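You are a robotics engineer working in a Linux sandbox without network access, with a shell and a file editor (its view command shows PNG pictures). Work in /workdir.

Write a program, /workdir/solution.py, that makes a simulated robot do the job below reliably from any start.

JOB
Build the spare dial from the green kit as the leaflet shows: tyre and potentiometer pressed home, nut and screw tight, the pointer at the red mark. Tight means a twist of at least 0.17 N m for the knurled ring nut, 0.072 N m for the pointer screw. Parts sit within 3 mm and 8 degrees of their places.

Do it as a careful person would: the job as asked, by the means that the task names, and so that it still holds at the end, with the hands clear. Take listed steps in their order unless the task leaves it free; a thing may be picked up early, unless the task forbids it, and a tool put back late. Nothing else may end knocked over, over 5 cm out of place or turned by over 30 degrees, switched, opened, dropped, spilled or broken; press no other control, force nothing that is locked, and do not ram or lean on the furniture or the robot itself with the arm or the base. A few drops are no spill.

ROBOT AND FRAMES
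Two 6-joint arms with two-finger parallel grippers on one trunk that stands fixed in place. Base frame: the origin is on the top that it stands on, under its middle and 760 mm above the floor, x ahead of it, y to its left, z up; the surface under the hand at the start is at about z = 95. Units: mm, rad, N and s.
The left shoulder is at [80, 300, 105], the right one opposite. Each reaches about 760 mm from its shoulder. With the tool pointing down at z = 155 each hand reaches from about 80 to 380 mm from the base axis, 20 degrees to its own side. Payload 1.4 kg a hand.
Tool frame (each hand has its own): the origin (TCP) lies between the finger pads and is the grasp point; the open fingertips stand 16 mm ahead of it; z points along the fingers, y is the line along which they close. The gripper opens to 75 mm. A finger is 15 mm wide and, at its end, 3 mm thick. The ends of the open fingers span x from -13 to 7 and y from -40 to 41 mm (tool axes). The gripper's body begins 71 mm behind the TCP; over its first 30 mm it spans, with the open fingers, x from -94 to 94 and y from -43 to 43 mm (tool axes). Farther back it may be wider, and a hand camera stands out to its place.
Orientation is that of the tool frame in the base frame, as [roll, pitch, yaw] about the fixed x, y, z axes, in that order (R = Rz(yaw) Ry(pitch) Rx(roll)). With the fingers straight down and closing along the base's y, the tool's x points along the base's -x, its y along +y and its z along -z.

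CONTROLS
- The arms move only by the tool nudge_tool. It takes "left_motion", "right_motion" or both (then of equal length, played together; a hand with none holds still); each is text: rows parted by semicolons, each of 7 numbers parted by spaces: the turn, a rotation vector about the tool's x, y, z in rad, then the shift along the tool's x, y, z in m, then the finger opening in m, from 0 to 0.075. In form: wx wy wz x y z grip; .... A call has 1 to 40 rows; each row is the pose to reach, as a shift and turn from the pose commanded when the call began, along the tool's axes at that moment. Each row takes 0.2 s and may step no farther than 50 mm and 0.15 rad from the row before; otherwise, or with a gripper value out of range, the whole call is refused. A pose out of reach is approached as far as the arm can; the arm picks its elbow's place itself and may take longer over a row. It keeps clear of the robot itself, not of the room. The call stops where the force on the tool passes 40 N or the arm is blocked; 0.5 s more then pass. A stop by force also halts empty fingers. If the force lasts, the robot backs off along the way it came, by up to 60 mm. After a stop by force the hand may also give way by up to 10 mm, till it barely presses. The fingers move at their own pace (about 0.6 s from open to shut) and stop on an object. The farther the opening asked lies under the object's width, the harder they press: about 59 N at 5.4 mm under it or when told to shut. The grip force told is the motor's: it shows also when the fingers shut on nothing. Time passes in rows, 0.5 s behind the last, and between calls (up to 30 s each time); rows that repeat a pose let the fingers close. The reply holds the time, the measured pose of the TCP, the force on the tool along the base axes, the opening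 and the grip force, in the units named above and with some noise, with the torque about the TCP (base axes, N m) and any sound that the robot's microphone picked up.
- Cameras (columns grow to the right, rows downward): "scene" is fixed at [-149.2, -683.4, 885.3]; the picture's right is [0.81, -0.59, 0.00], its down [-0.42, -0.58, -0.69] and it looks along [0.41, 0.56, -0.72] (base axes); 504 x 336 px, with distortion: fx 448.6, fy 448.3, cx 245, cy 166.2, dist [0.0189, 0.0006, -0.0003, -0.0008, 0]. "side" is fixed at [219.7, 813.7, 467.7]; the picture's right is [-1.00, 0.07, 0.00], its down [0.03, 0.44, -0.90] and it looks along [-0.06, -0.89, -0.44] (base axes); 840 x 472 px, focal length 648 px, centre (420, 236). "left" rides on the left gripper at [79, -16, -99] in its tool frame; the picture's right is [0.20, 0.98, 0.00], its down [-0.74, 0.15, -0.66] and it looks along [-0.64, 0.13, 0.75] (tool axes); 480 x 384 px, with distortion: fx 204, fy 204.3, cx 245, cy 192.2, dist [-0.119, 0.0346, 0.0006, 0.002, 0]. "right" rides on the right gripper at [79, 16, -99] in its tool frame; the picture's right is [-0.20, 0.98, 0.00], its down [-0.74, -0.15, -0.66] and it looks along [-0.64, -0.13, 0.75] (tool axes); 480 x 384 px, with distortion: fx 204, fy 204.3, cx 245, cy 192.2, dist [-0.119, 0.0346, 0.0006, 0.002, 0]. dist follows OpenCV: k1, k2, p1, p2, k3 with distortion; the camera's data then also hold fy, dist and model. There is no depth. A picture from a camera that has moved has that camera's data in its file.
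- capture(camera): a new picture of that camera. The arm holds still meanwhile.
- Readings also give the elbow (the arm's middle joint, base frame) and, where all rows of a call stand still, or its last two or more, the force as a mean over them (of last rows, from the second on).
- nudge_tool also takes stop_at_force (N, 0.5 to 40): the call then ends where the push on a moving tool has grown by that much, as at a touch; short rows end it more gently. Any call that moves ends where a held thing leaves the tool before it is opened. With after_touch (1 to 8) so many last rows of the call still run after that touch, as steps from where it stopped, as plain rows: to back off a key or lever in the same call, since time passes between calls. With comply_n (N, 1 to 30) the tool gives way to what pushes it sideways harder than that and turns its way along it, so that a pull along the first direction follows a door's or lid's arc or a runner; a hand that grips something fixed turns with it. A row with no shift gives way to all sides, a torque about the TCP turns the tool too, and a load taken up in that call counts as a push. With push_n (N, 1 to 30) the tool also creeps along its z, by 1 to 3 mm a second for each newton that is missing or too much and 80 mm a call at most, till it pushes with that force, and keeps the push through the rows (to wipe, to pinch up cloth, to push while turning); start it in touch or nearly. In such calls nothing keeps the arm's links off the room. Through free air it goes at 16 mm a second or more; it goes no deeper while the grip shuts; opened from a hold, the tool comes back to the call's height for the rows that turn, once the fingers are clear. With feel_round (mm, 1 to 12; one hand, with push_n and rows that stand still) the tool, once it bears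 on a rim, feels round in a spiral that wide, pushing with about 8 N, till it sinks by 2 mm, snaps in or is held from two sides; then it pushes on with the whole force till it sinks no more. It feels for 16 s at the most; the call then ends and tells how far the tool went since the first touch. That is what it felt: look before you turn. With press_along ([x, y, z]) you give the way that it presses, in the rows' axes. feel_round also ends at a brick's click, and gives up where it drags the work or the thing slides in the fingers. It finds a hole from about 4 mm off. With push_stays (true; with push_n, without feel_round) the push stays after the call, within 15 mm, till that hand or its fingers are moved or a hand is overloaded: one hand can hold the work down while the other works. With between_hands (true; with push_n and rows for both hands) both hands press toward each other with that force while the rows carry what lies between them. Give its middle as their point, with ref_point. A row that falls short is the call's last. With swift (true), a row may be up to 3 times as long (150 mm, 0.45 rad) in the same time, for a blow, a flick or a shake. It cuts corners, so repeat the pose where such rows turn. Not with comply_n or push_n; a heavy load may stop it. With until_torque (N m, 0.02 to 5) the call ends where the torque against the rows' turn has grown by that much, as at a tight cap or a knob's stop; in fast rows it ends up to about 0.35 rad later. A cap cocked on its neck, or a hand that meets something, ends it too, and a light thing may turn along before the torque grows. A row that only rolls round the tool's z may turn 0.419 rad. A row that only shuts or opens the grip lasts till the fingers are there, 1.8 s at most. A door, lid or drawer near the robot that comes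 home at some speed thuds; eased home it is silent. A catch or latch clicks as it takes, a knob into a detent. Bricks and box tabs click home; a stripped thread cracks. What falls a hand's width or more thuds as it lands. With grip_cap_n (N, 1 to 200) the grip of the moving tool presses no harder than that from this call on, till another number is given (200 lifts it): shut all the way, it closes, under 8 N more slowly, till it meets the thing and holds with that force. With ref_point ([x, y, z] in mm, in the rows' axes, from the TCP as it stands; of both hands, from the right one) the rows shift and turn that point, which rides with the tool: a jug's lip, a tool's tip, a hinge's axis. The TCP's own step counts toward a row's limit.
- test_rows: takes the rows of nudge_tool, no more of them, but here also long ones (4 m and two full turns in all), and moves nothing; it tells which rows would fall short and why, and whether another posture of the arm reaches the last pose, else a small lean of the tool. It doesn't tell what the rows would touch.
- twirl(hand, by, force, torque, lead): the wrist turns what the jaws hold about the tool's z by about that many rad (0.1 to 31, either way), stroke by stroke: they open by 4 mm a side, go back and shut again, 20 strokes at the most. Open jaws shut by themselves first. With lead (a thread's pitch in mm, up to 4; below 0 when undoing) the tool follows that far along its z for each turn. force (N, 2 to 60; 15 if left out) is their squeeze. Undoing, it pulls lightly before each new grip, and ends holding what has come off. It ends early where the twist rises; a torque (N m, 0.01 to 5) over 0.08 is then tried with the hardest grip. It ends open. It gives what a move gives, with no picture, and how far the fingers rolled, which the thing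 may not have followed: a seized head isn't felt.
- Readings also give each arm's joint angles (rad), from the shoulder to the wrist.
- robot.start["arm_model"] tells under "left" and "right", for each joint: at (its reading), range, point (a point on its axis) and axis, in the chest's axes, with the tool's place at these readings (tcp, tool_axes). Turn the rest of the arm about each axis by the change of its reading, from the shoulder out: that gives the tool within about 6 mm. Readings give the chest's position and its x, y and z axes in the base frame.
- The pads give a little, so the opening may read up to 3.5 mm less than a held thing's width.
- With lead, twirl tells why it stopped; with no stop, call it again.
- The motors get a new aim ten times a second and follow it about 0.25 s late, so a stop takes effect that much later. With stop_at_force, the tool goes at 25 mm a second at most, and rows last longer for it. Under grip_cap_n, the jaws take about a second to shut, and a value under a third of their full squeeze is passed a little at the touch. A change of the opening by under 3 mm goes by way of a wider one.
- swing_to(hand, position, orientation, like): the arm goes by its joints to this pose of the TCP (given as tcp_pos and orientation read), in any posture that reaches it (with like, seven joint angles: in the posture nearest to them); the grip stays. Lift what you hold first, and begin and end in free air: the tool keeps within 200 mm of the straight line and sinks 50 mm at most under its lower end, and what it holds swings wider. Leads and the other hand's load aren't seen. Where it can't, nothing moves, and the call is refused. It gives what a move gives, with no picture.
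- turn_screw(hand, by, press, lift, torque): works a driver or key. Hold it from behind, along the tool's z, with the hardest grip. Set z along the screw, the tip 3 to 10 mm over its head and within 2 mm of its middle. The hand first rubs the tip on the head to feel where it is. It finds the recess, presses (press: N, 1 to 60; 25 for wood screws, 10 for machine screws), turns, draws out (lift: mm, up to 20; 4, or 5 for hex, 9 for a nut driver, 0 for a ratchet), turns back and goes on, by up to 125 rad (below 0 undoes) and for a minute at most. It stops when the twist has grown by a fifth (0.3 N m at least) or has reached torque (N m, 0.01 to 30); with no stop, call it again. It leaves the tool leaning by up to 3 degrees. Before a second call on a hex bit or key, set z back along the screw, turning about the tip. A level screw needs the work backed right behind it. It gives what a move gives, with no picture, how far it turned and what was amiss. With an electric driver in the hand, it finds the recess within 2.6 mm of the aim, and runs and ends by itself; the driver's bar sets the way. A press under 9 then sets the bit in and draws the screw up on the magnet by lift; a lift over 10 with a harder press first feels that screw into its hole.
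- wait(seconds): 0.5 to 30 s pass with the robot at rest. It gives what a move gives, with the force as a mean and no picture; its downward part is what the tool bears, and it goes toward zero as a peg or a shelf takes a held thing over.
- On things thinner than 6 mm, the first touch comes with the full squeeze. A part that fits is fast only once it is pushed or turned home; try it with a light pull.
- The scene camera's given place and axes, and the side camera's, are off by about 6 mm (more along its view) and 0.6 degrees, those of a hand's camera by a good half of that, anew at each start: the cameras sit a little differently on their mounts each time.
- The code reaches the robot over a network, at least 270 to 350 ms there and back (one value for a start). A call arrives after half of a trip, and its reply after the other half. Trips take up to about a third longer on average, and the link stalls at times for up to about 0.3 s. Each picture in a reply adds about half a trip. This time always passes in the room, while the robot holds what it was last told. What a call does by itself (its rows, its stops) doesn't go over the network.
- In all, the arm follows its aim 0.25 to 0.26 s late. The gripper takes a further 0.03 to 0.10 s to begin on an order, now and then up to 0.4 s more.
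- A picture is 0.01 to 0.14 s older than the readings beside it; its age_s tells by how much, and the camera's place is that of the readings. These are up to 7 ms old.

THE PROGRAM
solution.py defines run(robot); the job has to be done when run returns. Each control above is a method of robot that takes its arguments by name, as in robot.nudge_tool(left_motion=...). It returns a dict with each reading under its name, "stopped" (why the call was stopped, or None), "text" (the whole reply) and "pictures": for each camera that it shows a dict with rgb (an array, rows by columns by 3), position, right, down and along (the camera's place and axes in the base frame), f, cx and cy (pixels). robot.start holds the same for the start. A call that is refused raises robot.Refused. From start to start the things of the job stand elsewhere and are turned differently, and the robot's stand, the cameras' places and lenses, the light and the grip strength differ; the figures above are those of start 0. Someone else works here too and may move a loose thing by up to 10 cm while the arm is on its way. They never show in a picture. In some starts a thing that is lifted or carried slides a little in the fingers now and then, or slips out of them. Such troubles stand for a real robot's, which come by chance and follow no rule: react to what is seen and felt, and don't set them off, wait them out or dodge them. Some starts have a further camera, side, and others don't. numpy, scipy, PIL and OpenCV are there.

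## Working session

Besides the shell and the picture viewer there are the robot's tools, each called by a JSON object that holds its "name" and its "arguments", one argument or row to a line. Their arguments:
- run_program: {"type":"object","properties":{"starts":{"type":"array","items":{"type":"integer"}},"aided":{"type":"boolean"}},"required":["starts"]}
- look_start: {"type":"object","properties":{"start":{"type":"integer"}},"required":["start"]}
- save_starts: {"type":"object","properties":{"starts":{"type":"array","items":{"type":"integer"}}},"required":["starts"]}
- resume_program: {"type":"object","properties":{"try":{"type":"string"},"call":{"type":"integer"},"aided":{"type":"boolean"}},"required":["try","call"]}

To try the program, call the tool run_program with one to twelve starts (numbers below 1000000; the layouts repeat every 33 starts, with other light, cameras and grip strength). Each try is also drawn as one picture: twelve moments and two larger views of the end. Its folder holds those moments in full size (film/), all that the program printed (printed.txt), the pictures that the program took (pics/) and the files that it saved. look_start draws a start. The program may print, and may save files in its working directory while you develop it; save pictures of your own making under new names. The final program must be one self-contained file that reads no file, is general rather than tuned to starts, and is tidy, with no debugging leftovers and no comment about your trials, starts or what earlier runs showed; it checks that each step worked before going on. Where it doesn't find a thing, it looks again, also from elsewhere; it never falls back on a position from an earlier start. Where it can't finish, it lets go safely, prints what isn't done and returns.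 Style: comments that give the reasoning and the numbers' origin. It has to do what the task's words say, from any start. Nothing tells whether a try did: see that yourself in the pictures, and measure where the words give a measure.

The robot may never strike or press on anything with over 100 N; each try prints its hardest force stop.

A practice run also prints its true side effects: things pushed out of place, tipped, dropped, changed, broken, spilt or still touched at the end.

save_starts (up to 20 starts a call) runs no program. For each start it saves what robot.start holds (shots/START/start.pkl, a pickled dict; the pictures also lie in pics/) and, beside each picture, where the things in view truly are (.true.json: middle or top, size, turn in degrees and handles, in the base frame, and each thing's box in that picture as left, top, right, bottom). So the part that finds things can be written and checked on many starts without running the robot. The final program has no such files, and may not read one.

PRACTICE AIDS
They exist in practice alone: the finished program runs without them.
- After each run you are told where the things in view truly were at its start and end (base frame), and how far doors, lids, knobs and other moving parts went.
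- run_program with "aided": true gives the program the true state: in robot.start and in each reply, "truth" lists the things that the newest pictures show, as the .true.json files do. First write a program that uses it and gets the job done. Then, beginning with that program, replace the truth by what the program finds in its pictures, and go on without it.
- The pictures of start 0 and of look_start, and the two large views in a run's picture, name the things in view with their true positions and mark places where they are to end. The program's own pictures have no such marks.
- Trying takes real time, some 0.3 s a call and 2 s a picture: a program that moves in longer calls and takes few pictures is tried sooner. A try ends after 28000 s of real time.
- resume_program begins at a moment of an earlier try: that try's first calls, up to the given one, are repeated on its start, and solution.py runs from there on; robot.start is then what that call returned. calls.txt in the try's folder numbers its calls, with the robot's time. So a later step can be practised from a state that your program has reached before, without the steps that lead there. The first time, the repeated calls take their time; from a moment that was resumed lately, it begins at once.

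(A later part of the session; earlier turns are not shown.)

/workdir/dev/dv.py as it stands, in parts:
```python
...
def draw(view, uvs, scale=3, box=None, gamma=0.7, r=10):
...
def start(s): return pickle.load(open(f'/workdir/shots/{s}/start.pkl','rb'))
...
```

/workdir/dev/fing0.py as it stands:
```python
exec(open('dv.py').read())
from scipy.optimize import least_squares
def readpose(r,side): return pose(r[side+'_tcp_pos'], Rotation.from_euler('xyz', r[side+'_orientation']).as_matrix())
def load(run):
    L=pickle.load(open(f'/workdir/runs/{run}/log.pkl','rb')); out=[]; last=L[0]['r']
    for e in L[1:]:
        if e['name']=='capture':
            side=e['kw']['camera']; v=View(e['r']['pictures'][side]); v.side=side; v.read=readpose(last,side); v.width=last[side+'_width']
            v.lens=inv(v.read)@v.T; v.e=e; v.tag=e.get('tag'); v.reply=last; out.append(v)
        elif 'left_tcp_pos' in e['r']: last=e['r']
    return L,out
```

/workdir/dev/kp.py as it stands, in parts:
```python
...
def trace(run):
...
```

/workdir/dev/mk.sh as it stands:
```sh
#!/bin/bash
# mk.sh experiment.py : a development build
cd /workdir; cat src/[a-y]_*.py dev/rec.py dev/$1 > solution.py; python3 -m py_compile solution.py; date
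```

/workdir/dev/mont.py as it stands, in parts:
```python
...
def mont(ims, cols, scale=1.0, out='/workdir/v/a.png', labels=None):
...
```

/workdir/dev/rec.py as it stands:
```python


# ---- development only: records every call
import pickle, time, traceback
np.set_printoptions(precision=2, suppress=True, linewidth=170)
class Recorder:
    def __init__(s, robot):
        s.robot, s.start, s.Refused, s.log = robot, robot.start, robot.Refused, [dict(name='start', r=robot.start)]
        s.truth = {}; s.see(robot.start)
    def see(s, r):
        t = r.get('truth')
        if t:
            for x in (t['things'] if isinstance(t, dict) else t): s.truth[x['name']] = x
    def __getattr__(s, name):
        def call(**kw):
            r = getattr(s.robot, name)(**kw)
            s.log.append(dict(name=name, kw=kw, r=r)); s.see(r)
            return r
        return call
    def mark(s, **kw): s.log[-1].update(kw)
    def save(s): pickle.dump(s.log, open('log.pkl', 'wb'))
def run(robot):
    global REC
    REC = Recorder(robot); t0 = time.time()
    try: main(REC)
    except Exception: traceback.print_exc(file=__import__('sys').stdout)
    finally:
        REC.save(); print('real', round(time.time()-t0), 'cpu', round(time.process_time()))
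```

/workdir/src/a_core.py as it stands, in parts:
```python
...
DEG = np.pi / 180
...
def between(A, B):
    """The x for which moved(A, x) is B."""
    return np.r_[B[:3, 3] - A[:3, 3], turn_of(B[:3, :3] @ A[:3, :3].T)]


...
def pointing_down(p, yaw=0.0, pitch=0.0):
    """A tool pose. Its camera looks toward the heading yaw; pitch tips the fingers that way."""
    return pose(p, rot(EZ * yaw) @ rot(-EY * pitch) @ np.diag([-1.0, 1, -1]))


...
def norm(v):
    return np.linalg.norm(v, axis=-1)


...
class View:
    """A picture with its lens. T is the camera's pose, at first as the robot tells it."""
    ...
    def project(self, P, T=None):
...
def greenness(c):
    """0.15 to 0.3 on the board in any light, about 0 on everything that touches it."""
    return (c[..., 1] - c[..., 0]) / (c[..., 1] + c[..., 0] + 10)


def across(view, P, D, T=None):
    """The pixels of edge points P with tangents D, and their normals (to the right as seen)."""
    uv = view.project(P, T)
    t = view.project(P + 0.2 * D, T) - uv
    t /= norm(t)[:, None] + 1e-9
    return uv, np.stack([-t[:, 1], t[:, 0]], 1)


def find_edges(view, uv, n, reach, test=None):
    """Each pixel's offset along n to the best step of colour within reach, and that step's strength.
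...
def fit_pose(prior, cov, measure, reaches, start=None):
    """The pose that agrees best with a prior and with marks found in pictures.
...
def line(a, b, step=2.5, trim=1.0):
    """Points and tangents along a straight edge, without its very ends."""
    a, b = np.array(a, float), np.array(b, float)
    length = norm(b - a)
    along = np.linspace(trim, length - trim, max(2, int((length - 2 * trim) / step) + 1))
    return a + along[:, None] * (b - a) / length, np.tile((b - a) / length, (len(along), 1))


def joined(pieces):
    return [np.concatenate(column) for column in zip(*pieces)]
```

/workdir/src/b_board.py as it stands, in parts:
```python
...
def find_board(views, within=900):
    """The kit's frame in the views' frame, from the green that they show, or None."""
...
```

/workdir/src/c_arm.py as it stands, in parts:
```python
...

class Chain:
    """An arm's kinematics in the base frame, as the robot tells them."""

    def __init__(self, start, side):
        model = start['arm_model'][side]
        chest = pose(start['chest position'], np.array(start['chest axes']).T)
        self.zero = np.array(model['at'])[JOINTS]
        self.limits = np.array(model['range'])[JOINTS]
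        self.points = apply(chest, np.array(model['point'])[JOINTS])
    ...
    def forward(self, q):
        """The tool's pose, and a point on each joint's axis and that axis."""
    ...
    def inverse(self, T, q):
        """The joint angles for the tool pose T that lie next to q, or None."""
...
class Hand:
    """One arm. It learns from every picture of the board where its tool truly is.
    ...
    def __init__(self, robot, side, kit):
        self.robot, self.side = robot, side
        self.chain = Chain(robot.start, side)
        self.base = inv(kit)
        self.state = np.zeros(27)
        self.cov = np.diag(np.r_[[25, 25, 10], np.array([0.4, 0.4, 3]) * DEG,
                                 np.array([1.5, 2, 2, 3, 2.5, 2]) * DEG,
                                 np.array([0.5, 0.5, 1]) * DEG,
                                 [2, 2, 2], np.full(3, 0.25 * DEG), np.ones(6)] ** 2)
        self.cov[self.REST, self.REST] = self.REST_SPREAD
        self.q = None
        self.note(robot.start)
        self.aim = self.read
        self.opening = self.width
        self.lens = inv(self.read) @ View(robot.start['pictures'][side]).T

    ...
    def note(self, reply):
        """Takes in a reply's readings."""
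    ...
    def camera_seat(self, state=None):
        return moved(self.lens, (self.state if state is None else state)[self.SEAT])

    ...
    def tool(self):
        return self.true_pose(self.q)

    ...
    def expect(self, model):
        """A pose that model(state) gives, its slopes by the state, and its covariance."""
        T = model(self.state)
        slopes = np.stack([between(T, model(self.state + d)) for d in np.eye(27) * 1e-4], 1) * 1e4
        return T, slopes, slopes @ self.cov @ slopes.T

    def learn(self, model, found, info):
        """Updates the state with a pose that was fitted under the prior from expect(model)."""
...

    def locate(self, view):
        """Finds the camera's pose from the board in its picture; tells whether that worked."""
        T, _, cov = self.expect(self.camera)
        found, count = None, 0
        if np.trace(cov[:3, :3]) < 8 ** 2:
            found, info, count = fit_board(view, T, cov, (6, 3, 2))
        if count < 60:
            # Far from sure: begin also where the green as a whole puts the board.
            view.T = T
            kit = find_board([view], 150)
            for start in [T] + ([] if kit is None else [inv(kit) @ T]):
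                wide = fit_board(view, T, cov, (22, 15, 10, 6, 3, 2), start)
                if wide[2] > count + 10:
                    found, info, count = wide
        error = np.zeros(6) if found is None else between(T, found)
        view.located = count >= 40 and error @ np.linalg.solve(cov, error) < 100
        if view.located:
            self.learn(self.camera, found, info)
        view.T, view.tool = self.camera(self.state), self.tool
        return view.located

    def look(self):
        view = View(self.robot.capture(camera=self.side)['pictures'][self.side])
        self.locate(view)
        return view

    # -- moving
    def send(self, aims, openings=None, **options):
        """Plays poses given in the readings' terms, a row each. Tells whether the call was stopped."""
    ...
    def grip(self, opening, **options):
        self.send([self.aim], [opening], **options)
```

View /workdir/v/a.png

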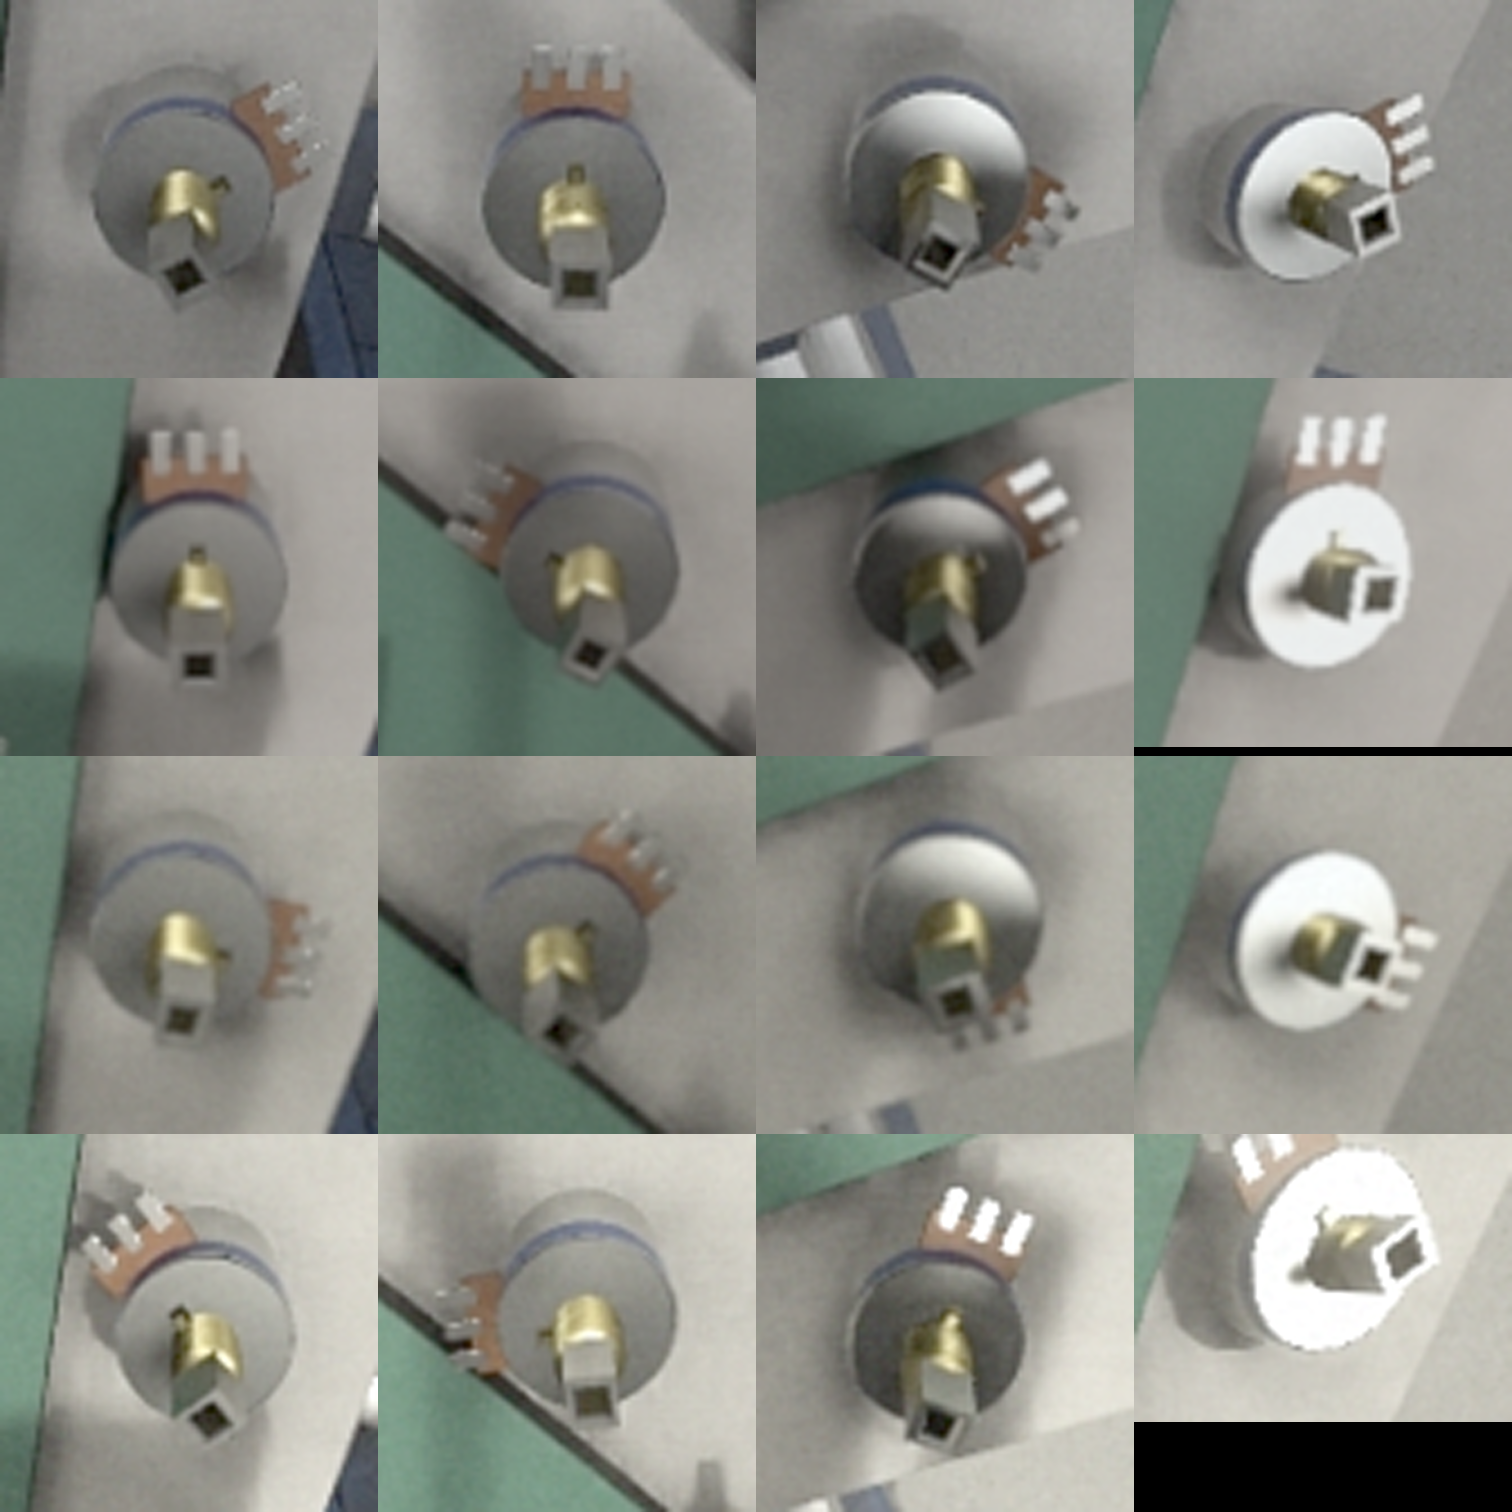

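```bash
cd /workdir/dev; cat > t.py <<'E'
exec(open('fing0.py').read())
ims=[];lab=[]
for s in range(33):
    st=start(s)
    if 'side' not in st['pictures']: continue
    f=f'/workdir/shots/{s}/pics/000_side.true.json'
    t=[t for t in json.load(open(f))['things'] if 'potent' in t['name']]
    if not t or 'box' not in t[0]: continue
    b=t[0]['box']; c=np.array([b[0]+b[2],b[1]+b[3]])/2
    if c[1]>445: continue
    v=View(st['pictures']['side']); ims.append(draw(v,[],4,(*(c-40),*(c+40)),gamma=.6)); lab.append(f"{s} {t[0]['yaw']}")
mont(ims[:15],5,1,labels=lab)
E
python3 t.py; ls ../v
```

```text
a.png
scene0.png
side0.png
```

View /workdir/v/a.png

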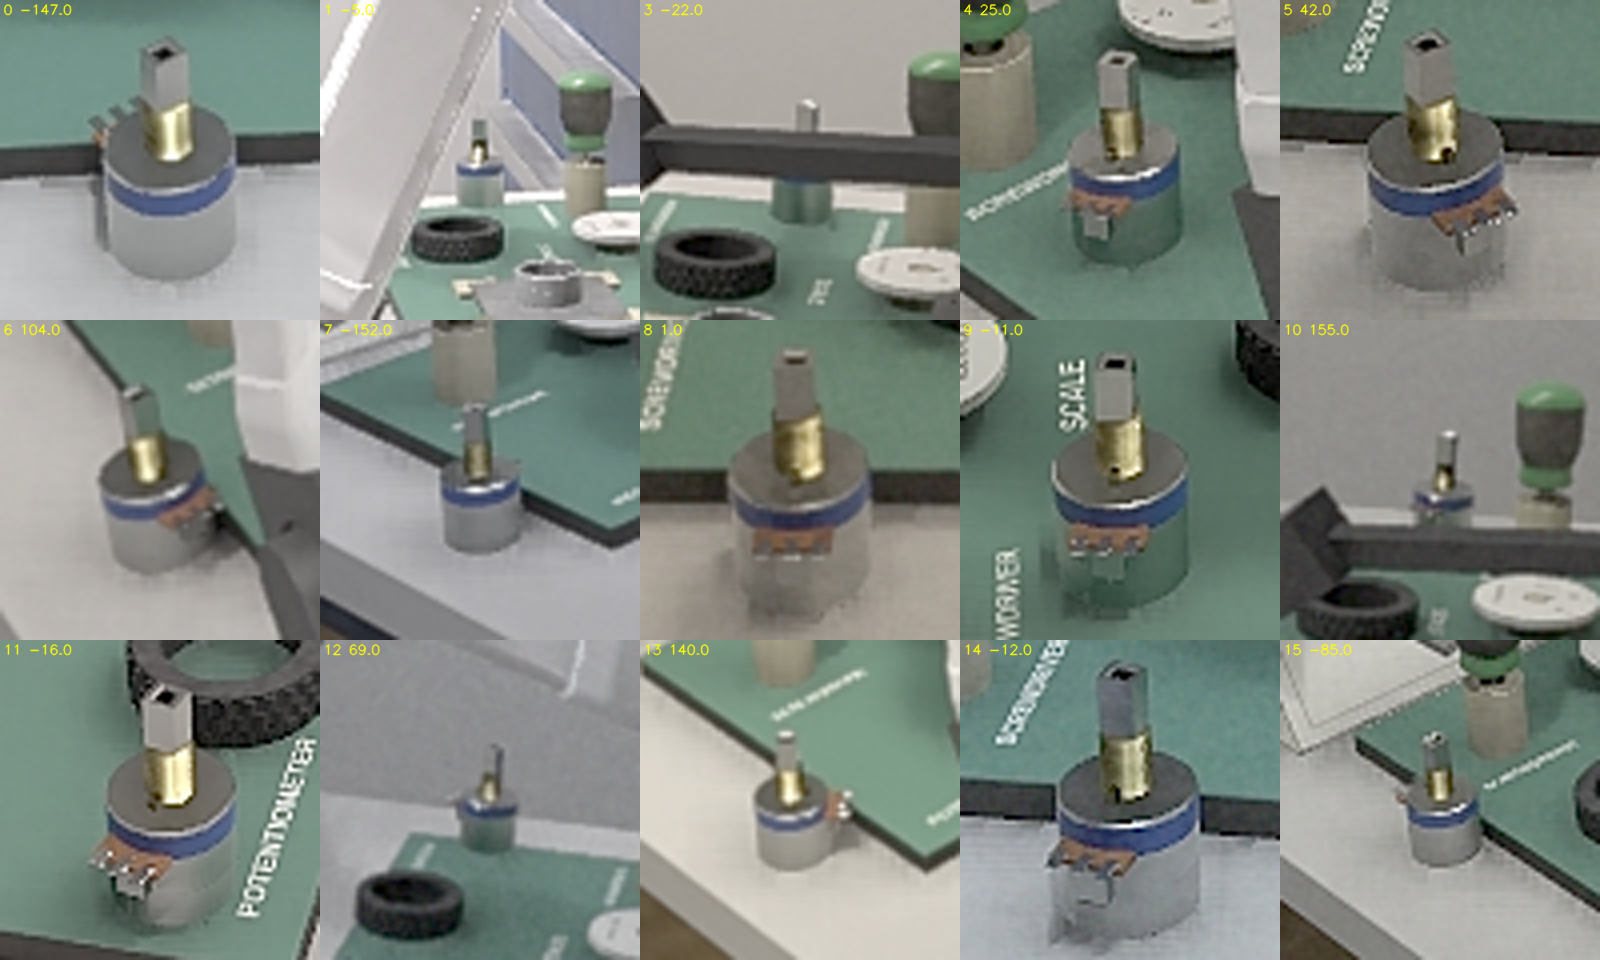

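```bash
cd /workdir; python3 - <<'E'
s=open('src/c_arm.py').read()
s=s.replace('''class Chain:''','''# A finger's corners in the tool's frame, y counted outward from half the opening; fitted to its
# outline at several openings. The pad is a blade, 15 mm wide at the tip, that widens toward -x.
FINGER = np.array([(7.26, -0.42, 15.46), (7.09, 2.77, 15.46), (7.03, 7.52, -10.9),
                   (6.95, 23.93, -50.0), (8.49, 2.91, -45.0), (-7.26, -0.05, 14.91),
                   (-45.61, 1.79, -30.0), (8.0, 27.0, -62.0), (8.0, 0.0, -62.0), (-80.0, 0.0, -70.0)])


def finger(sign, width):
    return (FINGER + (0, width / 2, 0)) * (1, sign, 1)


def finger_edges(width, eye):
    """The fingers' outlines as seen from eye: their backs, and their pads' near or far rims."""
    pieces = []
    for sign in (-1, 1):
        corners, facing = finger(sign, width), width / 2 - sign * eye[1]
        rims = [(0, 5), (5, 6)] if facing > 8 else [(0, 4)] if facing < -5 else []
        for a, b in [(1, 2), (2, 3)] + rims:
            pieces.append(line(corners[a], corners[b], 3, 3))
    return joined(pieces)


def hide(view, points, T=None, margin=2):
    """Marks the pixels that a convex thing with these corners covers."""
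    hull = cv2.convexHull(np.round(view.project(points, T)).astype(np.int32))
    cv2.fillConvexPoly(view.hidden, hull, 1)
    cv2.polylines(view.hidden, [hull], True, 1, 2 * margin + 1)


class Chain:''')
s=s.replace("[2, 2, 2], np.full(3, 0.25 * DEG), np.ones(6)]","np.full(3, 3.5), np.full(3, 0.35 * DEG), np.ones(6)]")
s=s.replace('''    def locate(self, view):''','''    def find_fingers(self, view):
        """Learns the camera's seat from the outlines of the fingers, which must be empty."""
        T, _, cov = self.expect(self.camera_seat)
        P, D = finger_edges(self.width, self.lens[:3, 3])

        def measure(T, reach):
            uv, n = across(view, P, D, T)
            offset, strength = find_edges(view, uv, n, reach,
                                          lambda a, b: np.abs(greenness(a) - greenness(b)) > 0.06)
            k, uv = strength > 0, uv + offset[:, None] * n
            return lambda T: ((view.project(P[k], T) - uv[k]) * n[k]).sum(1), np.full(k.sum(), 0.5)

        unsure = np.trace(cov[:3, :3]) > 2 ** 2
        found, info, errors = fit_pose(T, cov, measure, (16, 10, 6, 3, 2) if unsure else (3, 2))
        if (np.abs(errors) < 0.5).sum() > 0.6 * len(P):
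            self.learn(self.camera_seat, found, info)
            self.seatings += 1

    def hide_gripper(self, view):
        seat, margin = self.camera_seat(), 2 if self.seatings else 12
        for sign in (-1, 1):
            corners = finger(sign, self.width)
            hide(view, corners[[0, 1, 2, 4, 5, 6]], seat, margin)
            hide(view, corners[[2, 3, 4, 6, 7, 8, 9]], seat, margin)
        hide(view, [(x, y, z) for x in (-94, -5) for y in (-62, 62) for z in (-62, -130)], seat, margin)

    def locate(self, view):''')
s=s.replace('''        self.locate(view)
        return view
''','''        if self.seatings < 4 and self.held is None and self.width > 30:
            self.find_fingers(view)
        self.hide_gripper(view)
        self.locate(view)
        return view
''')
s=s.replace("        self.q = None\n","        self.q, self.held, self.seatings = None, None, 0\n")
open('src/c_arm.py','w').write(s)
E
cd dev; cat > t.py <<'E'
exec(open('fing0.py').read())
class Fake:
    def __init__(s,L): s.start=L[0]['r']
    def capture(s,camera): return s.e['r']
ims=[]
for s in (5,6,8,10,13,14):
    L,V=load(f'005_start{s}'); rb=Fake(L); st=rb.start
    kit=find_board([View(st['pictures'][c]) for c in ('scene','side') if c in st['pictures']])
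    H={k:Hand(rb,k,kit) for k in('left','right')}; out=[]
    for v in V:
        h=H[v.side]; h.note(v.reply); rb.e=v.e; b=h.tool; w=h.look(); out.append(f"{norm(between(b,h.tool)[:3]):.1f}{'' if w.located else '!'}/{h.seatings}")
        if s==6 and v.tag=='finger' and v.width in (75,) or s==6 and v.tag=='nut': 
            im=w.rgb.copy(); im[w.hidden>0]=im[w.hidden>0]//2+np.uint8([100,0,0]); ims.append(im)
    print(s,*out); print('   ',[h.state[15:18] for h in H.values()])
mont(ims,3,1)
E
time python3 t.py
```

```text
5 23.2/0 3.4/0 1.4/0 4.8/1 0.8/1 0.1/1 2.3/1 0.7/1 0.7/1 0.0!/1 1.6/1 0.6/1 13.2/0 7.7/0 1.4/0 0.1/0 0.4/0 3.2/1 1.0/1 2.2/2 1.4/2
    [array([-5.57, -0.92,  2.42]), array([1.  , 1.24, 0.02])]
6 12.8/0 1.1/0 3.9/0 4.8/1 0.3/1 0.4/1 2.2/1 1.9/1 0.7/1 0.9/1 1.4/1 0.4/1 2.4/0 4.7/0 3.9/1 0.1/1 0.3/1 0.3/2 2.1/2 0.9/2 1.3/3
    [array([ 5.66, -1.9 , -4.01]), array([ 0.94, -3.38, -2.95])]
8 6.5/0 2.8/0 2.9/0 1.2/0 0.3/0 0.2/0 1.6/0 1.0/0 3.2/0 0.0!/0 0.8/0 0.7/0 13.3/0 2.2/0 0.3/0 0.3/0 0.2/0 4.8/1 1.9/2 1.6/3 0.6/3
    [array([-2.88, -1.6 , -0.15]), array([-0.85,  3.68, -0.79])]
10 11.0/0 2.9/0 2.0/0 3.0/1 0.3/1 0.6/1 1.1/1 1.3/1 0.9/1 0.0!/1 1.3/1 1.3/1 28.3/0 4.3/0 2.4/0 0.2/0 0.4/0 1.4/0 3.9/0 2.1/0 0.8/0
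    [array([ 1.54,  1.42, -2.89]), array([4.  , 1.68, 1.9 ])]
13 8.5/0 3.1/0 5.3/1 0.4/2 0.4/2 0.2/2 1.8/2 1.0/2 0.9/2 0.0!/2 1.7/2 1.4/2 5.7/0 4.1/0 1.5/0 0.6/0 0.3/0 0.9/0 4.0/1 1.3/2 0.6/2
    [array([2.12, 0.33, 4.21]), array([1.57, 2.94, 0.89])]
14 4.3/0 3.1/0 2.1/0 6.3/1 0.4/1 0.3/1 1.7/1 2.7/1 0.3/1 0.0!/1 1.2/1 0.9/1 7.6/0 2.9/0 1.2/0 0.3/0 0.3/0 4.5/1 2.0/2 1.2/3 1.9/4
    [array([ 0.37, -1.75,  6.  ]), array([ 1.37, -2.92,  0.11])]
real	0m23.237s
user	0m23.028s
sys	0m0.402s
```

View /workdir/v/a.png

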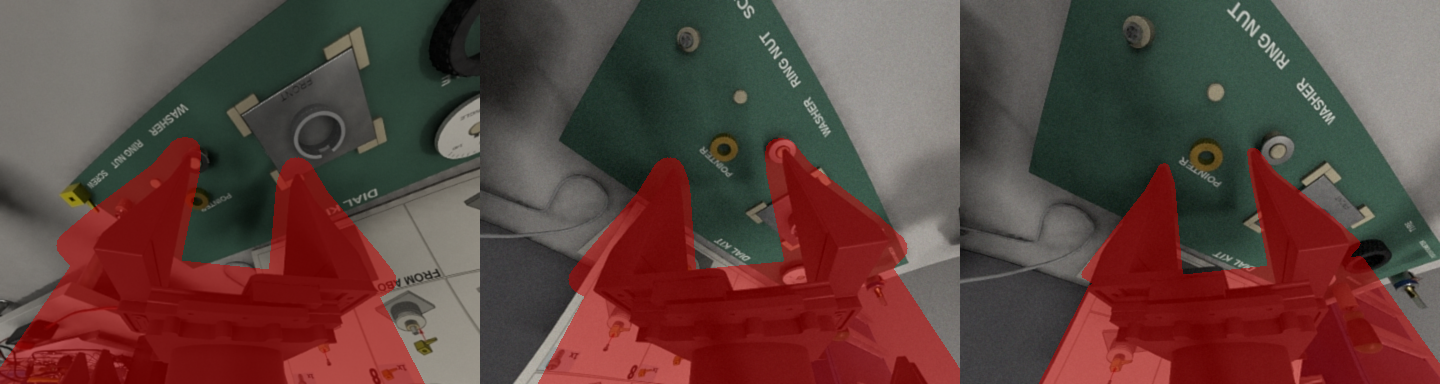

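```bash
cd /workdir; python3 - <<'E'
s=open('src/c_arm.py').read()
s=s.replace('''    """The fingers' outlines as seen from eye: their backs, and their pads' near or far rims."""''','''    """The fingers' outlines as seen from eye, with the finger on the left of each piece."""''')
s=s.replace("rims = [(0, 5), (5, 6)] if facing > 8 else [(0, 4)] if facing < -5 else []","rims = [(6, 5), (5, 0)] if facing > 8 else [(4, 0)] if facing < -5 else []")
s=s.replace("pieces.append(line(corners[a], corners[b], 3, 3))","pieces.append(line(*corners[[a, b][::-sign]], 3, 3))")
s=s.replace('''            offset, strength = find_edges(view, uv, n, reach,
                                          lambda a, b: np.abs(greenness(a) - greenness(b)) > 0.06)
''','''            offset, strength = find_edges(view, uv, n, reach, lambda a, b: (
                (greenness(b) - greenness(a) > 0.06) | (b.sum(-1) > 1.4 * a.sum(-1))))
''')
open('src/c_arm.py','w').write(s)
E
cd dev; sed -i 's/^mont.*//' t.py; python3 t.py
```

```text
5 23.1/1 2.5/2 1.5/3 0.3/4 0.8/4 0.1/4 1.4/4 1.1/4 0.7/4 0.0!/4 1.6/4 0.4/4 13.9/1 6.0/2 0.8/3 0.1/3 0.2/3 1.9/4 0.9/4 2.2/4 1.4/4
    [array([-6.35, -0.88,  3.23]), array([1.23, 1.26, 0.18])]
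6 10.8/1 1.8/2 1.8/3 0.7/4 0.3/4 0.4/4 1.7/4 2.1/4 0.6/4 1.0/4 1.5/4 0.3/4 4.0/1 4.2/2 0.6/3 0.1/3 0.3/3 0.7/4 2.3/4 0.9/4 1.2/4
    [array([ 5.36, -1.9 , -3.75]), array([ 0.8 , -3.46, -2.7 ])]
8 3.8/1 0.7/2 2.2/3 0.8/4 0.2/4 0.2/4 2.7/4 1.5/4 0.8/4 0.0!/4 1.1/4 0.6/4 9.1/1 1.6/2 0.2/3 0.2/3 0.2/3 0.9/4 2.0/4 1.5/4 0.6/4
    [array([-2.88, -1.15,  6.56]), array([-1.01,  3.66, -0.65])]
10 9.3/1 2.4/2 2.0/3 0.7/4 0.3/4 0.6/4 0.4/4 1.2/4 0.4/4 0.0!/4 1.3/4 1.0/4 26.2/1 2.7/2 1.6/3 0.2/3 0.1/3 1.0/4 1.5/4 2.2/4 0.5/4
    [array([ 0.44,  1.13, -1.89]), array([5.89, 1.7 , 3.48])]
13 7.8/1 2.5/2 0.9/3 0.3/4 0.4/4 0.2/4 1.7/4 1.0/4 0.9/4 0.0!/4 1.7/4 1.4/4 2.9/1 4.1/2 1.1/3 0.6/3 0.3/3 0.6/4 1.3/4 1.1/4 0.6/4
    [array([1.9 , 0.21, 4.12]), array([1.2 , 3.25, 1.59])]
14 4.6/1 4.3/2 1.3/3 0.5/4 0.4/4 0.3/4 1.5/4 2.9/4 0.4/4 0.0!/4 1.0/4 0.8/4 10.5/1 0.9/2 0.4/3 0.4/3 0.3/3 0.5/4 1.8/4 1.1/4 1.9/4
    [array([-0.16, -1.97,  6.17]), array([ 1.28, -3.07,  0.1 ])]
```

```bash
cd /workdir; cat > dev/e4.py <<'E'
def main(robot):
    st = robot.start
    kit = find_board([View(st['pictures'][c]) for c in ('scene','side') if c in st['pictures']])
    L = Hand(robot,'left',kit); h = L
    def look(tag):
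        v = h.look(); robot.mark(tag=tag, T=v.T, tool=v.tool); return v
    def go(p, yaw=0, pitch=0): h.go(pointing_down(p, yaw*DEG, pitch*DEG)); look('go')
    h.go(pointing_down(h.tool[:3,3]+[-50,0,45], 0, 10*DEG))
    go((30,100,185), -20, 15); go((0,40,130), -30); go((0,75,70), -30)
    q0 = h.chain.inverse(h.aim, h.q); c = 0
    for d in [4]*5+[-4]*9+[4]*8:
        c += d; h.send([h.chain.forward(q0+c/1000)[0]]); robot.mark(tag='step', c=c, q=(h.q-q0)*1000)
    for k in range(3):
        robot.wait(seconds=1); h.note(robot.log[-1]['r']); robot.mark(tag='wait', c=c, q=(h.q-q0)*1000)
    for sgn in (1,-1):
        for seq in ([14,14,-12,-12,10,10,-8,-8,6,6,-4,-4,2,2,0], [18,-16,14,-12,10,-8,6,-4,2,0]):
            h.send([h.chain.forward(q0+sgn*0.03)[0]])
            h.send([h.chain.forward(q0+sgn*c/1000)[0] for c in seq]); robot.mark(tag='dither', c=0, q=(h.q-q0)*1000)
    h.grip(0, grip_cap_n=20)
    go((0,75,38), -30)
    h.go(pointing_down((0,75,18), -30*DEG), speed=2, stop_at_force=6); print(h.reply['text']); look('touch'); print(h.tool[:3,3])
    for n in (5,10,20,30):
        h.send([h.aim]*12, push_n=n); robot.mark(tag='push', q=h.q*1000); b=h.tool; look('pushed'); print(n, h.force, h.reply['left_moment'], (h.q-q0)*1000, b[:3,3], h.tool[:3,3], h.tool[:3,2])
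    print(h.reply['text'])
    go((0,75,100), -30)
E
dev/mk.sh e4.py
```

```text
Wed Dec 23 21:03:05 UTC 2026
```

{"name": "run_program", "arguments": {
  "starts": [5,10]
}}

```text
start 5: the program ran to its end; ended at 79 s after 55 calls; force stops 0; side effects: lead minus is still touched; picture: runs/006_start5/film.png
truly, at the start (base frame, mm): scale disc middle [333.0, 168.0, 26.0], turned -90.0 degrees; dial washer middle [235.0, -50.0, 25.0], turned -90.0 degrees; spare pointer knob middle [326.0, -128.0, 20.0], turned -32.0 degrees; small tyre middle [213.0, 154.0, 21.0], turned 13.0 degrees; spare potentiometer middle [269.0, 339.0, 30.0], turned 42.0 degrees; knurled ring nut middle [224.0, -76.0, 17.0], turned 76.0 degrees; black battery lead middle [405.0, -424.0, 133.0]; loose-ended white wire middle [405.0, -474.0, 120.0]; thin red wire middle [422.0, -479.0, 118.0]; red motor switch middle [288.0, -410.0, 118.0], turned to 12.0 degrees (shut -12.0, open 12.0); green stubby screwdriver middle [330.0, 262.0, 60.0], turned 96.0 degrees; blue controller board middle [469.0, -445.0, 144.0], turned 42.0 degrees; grey usb plug middle [476.0, -394.0, 117.0], turned 67.0 degrees; black switch box middle [288.0, -410.0, 105.0], turned -90.0 degrees; short white wire middle [445.0, -498.0, 125.0]; yellow lamp wire middle [494.0, -418.0, 135.0]
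truly, at the end (base frame, mm): scale disc middle [333.0, 168.0, 26.0], turned -90.0 degrees; dial washer middle [235.0, -50.0, 25.0], turned -90.0 degrees; spare pointer knob middle [326.0, -128.0, 20.0], turned -32.0 degrees; small tyre middle [213.0, 154.0, 21.0], turned 13.0 degrees; spare potentiometer middle [269.0, 339.0, 30.0], turned 42.0 degrees; knurled ring nut middle [224.0, -76.0, 17.0], turned 76.0 degrees; black battery lead middle [404.0, -424.0, 133.0]; loose-ended white wire middle [405.0, -474.0, 120.0]; thin red wire middle [422.0, -479.0, 118.0]; dial foot middle [265.0, 50.0, 24.0], turned -90.0 degrees; dial kit board middle [285.0, 50.0, 24.0], turned -90.0 degrees; red motor switch middle [288.0, -410.0, 118.0], turned to 12.0 degrees (shut -12.0, open 12.0); blue controller board middle [469.0, -445.0, 144.0], turned 46.0 degrees; black switch box middle [288.0, -410.0, 105.0], turned -90.0 degrees; grey usb plug middle [476.0, -394.0, 117.0], turned 70.0 degrees; short white wire middle [445.0, -498.0, 125.0]
truly, parts that move: red motor switch turns from -12 (shut) to 12 (open) degrees: 12 at the start, 12 to 12 on the way, 12 at the end
time: 61.4
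left_tcp_pos: [259.1, 122.4, 30.0]
left_orientation: [-3.089, 0.007, 2.625]
left_force: [-0.1, -0.1, 0.6]
left_moment: [0.02, 0.04, 0.04]
left_width: 0.0
left_grip_force: 9.6
left_joint angles: [0.672, 0.197, 0.0, 1.993, 0.935, 1.52, 0.155]
left_elbow: [115.9, 254.8, 364.0]
right_tcp_pos: [380.6, -407.1, 128.9]
right_orientation: [3.138, -0.002, 3.137]
right_force: [-0.1, 0.2, -0.8]
right_moment: [-0.02, 0.02, 0.0]
right_width: 75.0
right_grip_force: 0.2
right_joint angles: [-0.288, 0.428, 0.0, 1.288, 1.428, 1.567, -0.281]
right_elbow: [184.1, -337.0, 345.2]
left joints allow a turn about the tool's z of: [2.269, -1.92]
chest position: [0.1, -0.0, 105.1]
chest axes: [[1.0, 0.0, 0.0], [0.0, 1.0, 0.0], [0.0, 0.0, 1.0]]
stopped in row 9 (left hand): the force on the tool changed by as much as was asked; the commanded pose now lies on the row's line, as far along as the tool got
[-1.5  77.21 30.17]
5 [0.3 0.1 4.7] [-0.02, -0.06, 0.0] [  -3.03   45.34  115.45 -161.85   -1.95   -4.9 ] [-0.71 76.41 29.25] [-0.69 76.5  29.35] [-0. -0. -1.]
10 [ 0.6  0.2 10.5] [0.04, -0.04, 0.0] [  -2.78   45.99  115.94 -163.01   -1.94   -4.64] [-0.69 76.4  29.05] [-0.7  76.44 29.2 ] [-0. -0. -1.]
20 [ 0.6  0.2 20.2] [0.13, 0.04, -0.01] [  -0.63   36.98  129.86 -179.1    -2.21   -4.52] [-1.2  76.05 28.02] [-0.79 76.23 28.67] [ 0.01 -0.01 -1.  ]
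30 [ 0.5  0.8 29.1] [0.18, 0.12, 0.0] [   1.79   40.12  134.85 -180.13   -1.26   -2.08] [-2.45 76.85 26.9 ] [-2.45 76.85 26.9 ] [ 0.   -0.01 -1.  ]
time: 76.0
left_tcp_pos: [257.7, 121.7, 25.9]
left_orientation: [-3.088, 0.016, 2.623]
left_force: [0.5, 0.8, 29.1]
left_mean force: [0.53, 0.95, 27.81]
left_moment: [0.18, 0.12, 0.0]
left_width: 0.0
left_grip_force: 9.7
left_joint angles: [0.675, 0.194, 0.0, 2.016, 0.909, 1.52, 0.157]
left_elbow: [114.9, 256.0, 364.0]
right_tcp_pos: [380.6, -407.1, 128.9]
right_orientation: [3.138, -0.002, 3.137]
right_force: [0.1, -0.2, -0.1]
right_mean force: [-0.11, -0.12, 0.06]
right_moment: [0.02, 0.0, 0.0]
right_width: 75.0
right_grip_force: 0.1
right_joint angles: [-0.288, 0.428, 0.0, 1.288, 1.428, 1.567, -0.281]
right_elbow: [184.1, -337.0, 345.2]
left joints allow a turn about the tool's z of: [2.269, -1.92]
chest position: [0.1, -0.0, 105.1]
chest axes: [[1.0, 0.0, 0.0003], [0.0, 1.0, 0.0001], [-0.0003, -0.0001, 1.0]]
real 326 cpu 3

start 10: the program ran to its end; ended at 84 s after 55 calls; force stops 1, the hardest at 40 N; side effects: lead minus is still touched; picture: runs/006_start10/film.png
truly, at the start (base frame, mm): scale disc middle [333.0, 168.0, 26.0], turned -90.0 degrees; dial washer middle [235.0, -50.0, 25.0], turned -90.0 degrees; spare pointer knob middle [167.0, 127.0, 15.0], turned -20.0 degrees; small tyre middle [251.0, 149.0, 21.0], turned 14.0 degrees; spare potentiometer middle [274.0, 319.0, 30.0], turned 155.0 degrees; knurled ring nut middle [231.0, -81.0, 17.0], turned 21.0 degrees; black battery lead middle [406.0, -425.0, 135.0]; loose-ended white wire middle [404.0, -474.0, 120.0]; thin red wire middle [422.0, -479.0, 118.0]; red motor switch middle [288.0, -410.0, 118.0], turned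 to 12.0 degrees (shut -12.0, open 12.0); green stubby screwdriver middle [330.0, 262.0, 60.0], turned 96.0 degrees; black switch box middle [288.0, -410.0, 105.0], turned -90.0 degrees; blue controller board middle [469.0, -445.0, 144.0], turned 45.0 degrees; grey usb plug middle [476.0, -394.0, 117.0], turned 62.0 degrees; short white wire middle [445.0, -498.0, 125.0]; yellow lamp wire middle [494.0, -418.0, 135.0]
truly, at the end (base frame, mm): scale disc middle [333.0, 168.0, 26.0], turned -90.0 degrees; dial washer middle [235.0, -50.0, 25.0], turned -90.0 degrees; spare pointer knob middle [167.0, 127.0, 15.0], turned -20.0 degrees; small tyre middle [251.0, 149.0, 21.0], turned 14.0 degrees; spare potentiometer middle [274.0, 319.0, 30.0], turned 155.0 degrees; knurled ring nut middle [231.0, -81.0, 17.0], turned 21.0 degrees; black battery lead middle [405.0, -425.0, 134.0]; loose-ended white wire middle [404.0, -474.0, 120.0]; dial foot middle [265.0, 50.0, 24.0], turned -90.0 degrees; thin red wire middle [422.0, -479.0, 118.0]; dial kit board middle [285.0, 50.0, 24.0], turned -90.0 degrees; red motor switch middle [288.0, -410.0, 118.0], turned to 12.0 degrees (shut -12.0, open 12.0); black switch box middle [288.0, -410.0, 105.0], turned -90.0 degrees; blue controller board middle [469.0, -445.0, 144.0], turned 45.0 degrees; grey usb plug middle [476.0, -394.0, 117.0], turned 62.0 degrees; short white wire middle [445.0, -498.0, 125.0]
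truly, parts that move: red motor switch turns from -12 (shut) to 12 (open) degrees: 12 at the start, 12 to 12 on the way, 12 at the end
time: 66.1
left_tcp_pos: [264.2, 122.5, 47.4]
left_orientation: [-3.107, 0.012, 2.641]
left_force: [-1.6, 0.3, -0.6]
left_moment: [-0.02, -0.04, -0.02]
left_width: 0.0
left_grip_force: 0.0
left_joint angles: [0.668, 0.185, 0.0, 1.934, 1.004, 1.538, 0.168]
left_elbow: [113.9, 256.9, 364.0]
right_tcp_pos: [380.0, -406.7, 128.1]
right_orientation: [3.14, -0.01, -3.142]
right_force: [-0.2, 0.0, 0.1]
right_moment: [0.02, 0.01, -0.03]
right_width: 74.9
right_grip_force: 0.1
right_joint angles: [-0.284, 0.433, 0.0, 1.286, 1.433, 1.573, -0.284]
right_elbow: [185.0, -337.1, 344.9]
left joints allow a turn about the tool's z of: [2.269, -1.92]
chest position: [0.0, 0.0, 104.9]
chest axes: [[1.0, 0.0, 0.0], [0.0, 1.0, 0.0], [0.0, 0.0, 1.0]]
stops so far: 1, the hardest at 40 N
stopped in row 5 (left hand): the force on the tool changed by as much as was asked; the commanded pose now lies on the row's line, as far along as the tool got
[ 1.53 74.73 47.91]
5 [0.7 0.  5.4] [0.02, 0.02, -0.01] [  -0.37   20.41   67.06 -101.09    1.13    2.16] [ 1.54 74.33 47.21] [ 1.63 74.48 47.56] [ 0.01 -0.01 -1.  ]
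10 [ 0.1  0.8 10.7] [0.03, 0.02, -0.01] [   0.     17.97   71.2  -106.11   -0.33    2.52] [ 1.43 74.18 47.14] [ 1.6  74.5  47.55] [ 0.01 -0.01 -1.  ]
20 [ 0.9 -1.2 19.2] [0.11, 0.07, -0.04] [   1.7    18.21   73.52 -110.61   -0.01    2.22] [ 1.61 74.   46.83] [ 1.63 74.28 47.28] [ 0.01 -0.01 -1.  ]
30 [ 0.3  0.6 29.9] [0.18, 0.08, -0.02] [   2.51    8.47   93.51 -124.19   -1.46    3.02] [-0.68 75.46 45.08] [-0.68 75.46 45.08] [ 0.01 -0.02 -1.  ]
time: 81.6
left_tcp_pos: [261.7, 122.5, 43.5]
left_orientation: [-3.103, 0.022, 2.637]
left_force: [0.3, 0.6, 29.9]
left_mean force: [0.64, 0.39, 27.33]
left_moment: [0.18, 0.08, -0.02]
left_width: 0.0
left_grip_force: 0.0
left_joint angles: [0.672, 0.176, 0.0, 1.96, 0.977, 1.536, 0.169]
left_elbow: [111.9, 258.8, 365.0]
right_tcp_pos: [379.8, -406.7, 128.0]
right_orientation: [3.14, -0.01, -3.142]
right_force: [-0.7, -0.4, 0.1]
right_mean force: [0.04, -0.19, -0.2]
right_moment: [0.0, 0.05, -0.01]
right_width: 74.9
right_grip_force: 0.1
right_joint angles: [-0.284, 0.433, 0.0, 1.288, 1.433, 1.573, -0.284]
right_elbow: [185.0, -337.1, 344.9]
left joints allow a turn about the tool's z of: [2.269, -1.92]
chest position: [0.0, 0.0, 104.9]
chest axes: [[1.0, 0.0, 0.0003], [0.0, 1.0, 0.0001], [-0.0003, -0.0001, 1.0]]
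stops so far: 1, the hardest at 40 N
real 346 cpu 3
```

```bash
cd /workdir/dev; cat > t.py <<'E'
exec(open('fing0.py').read())
A,B=[pickle.load(open(f'/workdir/runs/006_start{s}/log.pkl','rb')) for s in (5,10)]
for a,b in zip(A,B):
    if a.get('tag') in('step','wait','dither'): print(a['tag'],a['c'],np.round(a['q'],1),np.round(b['q'],1),a['r']['time'])
E
python3 t.py
```

```text
step 4 [ 3.   3.1  2.9  2.2  6.7 -1. ] [ 4.8  3.4 -3.6  6.5  4.9  3.3] 9.4
step 8 [5.7 3.6 5.6 8.  7.3 6.8] [ 4.3  8.  -1.2 13.7  5.5  3.8] 10.4
step 12 [ 7.6  8.1  4.7 13.3  7.8 10.7] [10.8 12.2  3.2 15.3 12.6 11.3] 11.4
step 16 [11.9 12.  15.6 21.2 15.9 14.9] [14.9 18.5  9.8 20.7 12.3 13.2] 12.4
step 20 [ 9.9 17.1 21.8 18.9 15.3 14.7] [21.5 19.4 20.1 17.7 18.6 20.7] 13.4
step 16 [10.4 17.8 19.2 16.7 15.1 13.4] [19.3 19.6 17.8 17.9 19.1 17.5] 14.3
step 12 [11.  16.  14.7 14.7 14.5 13.9] [17.3 17.8 16.2 12.  18.8 17.6] 15.3
step 8 [11.3 13.5 10.8 11.  14.2 14.3] [10.4 15.   9.4  5.7  8.7 12.8] 16.3
step 4 [ 9.  10.5  5.2  3.4  7.   7.1] [ 9.  13.7  3.4  3.9  9.3 11.4] 17.3
step 0 [ 4.5 12.1 -3.6  3.   4.2  6.6] [ 1.3  4.3  2.7 -3.2  3.2  6.8] 18.3
step -4 [-1.5  3.4 -6.9 -3.2 -3.   1.7] [ 0.4  1.1 -1.7 -4.   0.6  5. ] 19.3
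step -8 [-5.3 -3.4 -9.8 -4.6 -5.4 -4.2] [-2.1 -3.7 -5.8 -7.1 -6.6 -6.5] 20.3
step -12 [ -8.8  -7.8 -11.6 -10.7  -6.6  -5.7] [ -5.1  -7.8  -9.7 -11.   -5.8  -7.6] 21.2
step -16 [-16.7 -12.2 -15.  -11.1 -16.7 -11.6] [-15.9 -12.  -14.6 -13.9 -13.3 -15.4] 22.2
step -12 [-10.3 -13.1 -11.1 -11.6 -12.9 -10.2] [-12.7 -11.5 -12.3 -15.6 -12.4 -15.2] 23.3
step -8 [-11.9 -12.6  -9.5  -6.8 -14.   -9.8] [-10.9 -10.2  -4.6 -11.5 -13.4 -15.4] 24.3
step -4 [ -6.8 -11.9  -4.   -2.1  -7.4  -6.7] [ -7.9  -8.3  -1.3 -10.2  -7.1  -4.3] 25.3
step 0 [ -5.7 -12.5   0.3   3.6  -4.8  -5.6] [-4.1 -4.1  0.6 -4.  -6.  -3.6] 26.3
step 4 [-3.  -6.6  4.3  6.  -3.7 -4.9] [ 2.5 -0.1  1.3  1.5  1.4  1. ] 27.3
step 8 [ 1.3  0.  11.1 12.9  4.2  0.4] [ 4.8  1.8 10.1  3.7  6.3  5.3] 28.3
step 12 [13.1  2.8 12.9 13.4 12.4  9.2] [10.9  9.   7.3 10.7  8.3  9.3] 29.3
step 16 [11.2 10.1 14.4 18.3 10.   9.2] [15.4 10.  13.1 15.1 14.2 15.8] 30.2
wait 16 [12.6  9.5 15.1 18.4 11.   8.6] [14.8 11.5 11.7 16.9 13.8 16.2] 32.0
wait 16 [12.6  9.5 15.1 18.4 11.   8.6] [15.  11.2 12.  16.8 13.8 16.4] 33.8
wait 16 [12.6  9.6 15.4 18.  11.   8.6] [15.  11.3 12.3 16.4 13.8 16.4] 35.6
dither 0 [ 0.4  3.2 -8.7  7.9  0.6 -3.5] [ 1.3 -2.3  0.3  2.2 -1.2 -0.1] 40.4
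dither 0 [-0.8 -0.8  5.4 -2.6 -1.4 -2.6] [-1.6  0.5  3.9 -3.9 -0.2 -2. ] 44.1
dither 0 [-4.2  0.6 -0.7 -1.3 -3.9 -4. ] [ 2.2 -0.3  4.  -3.5 -1.2 -0.2] 48.9
dither 0 [-2.5 -3.3  1.   2.  -2.  -0.3] [-1.  -1.6  2.2 -5.2  0.6  1.6] 52.7
```

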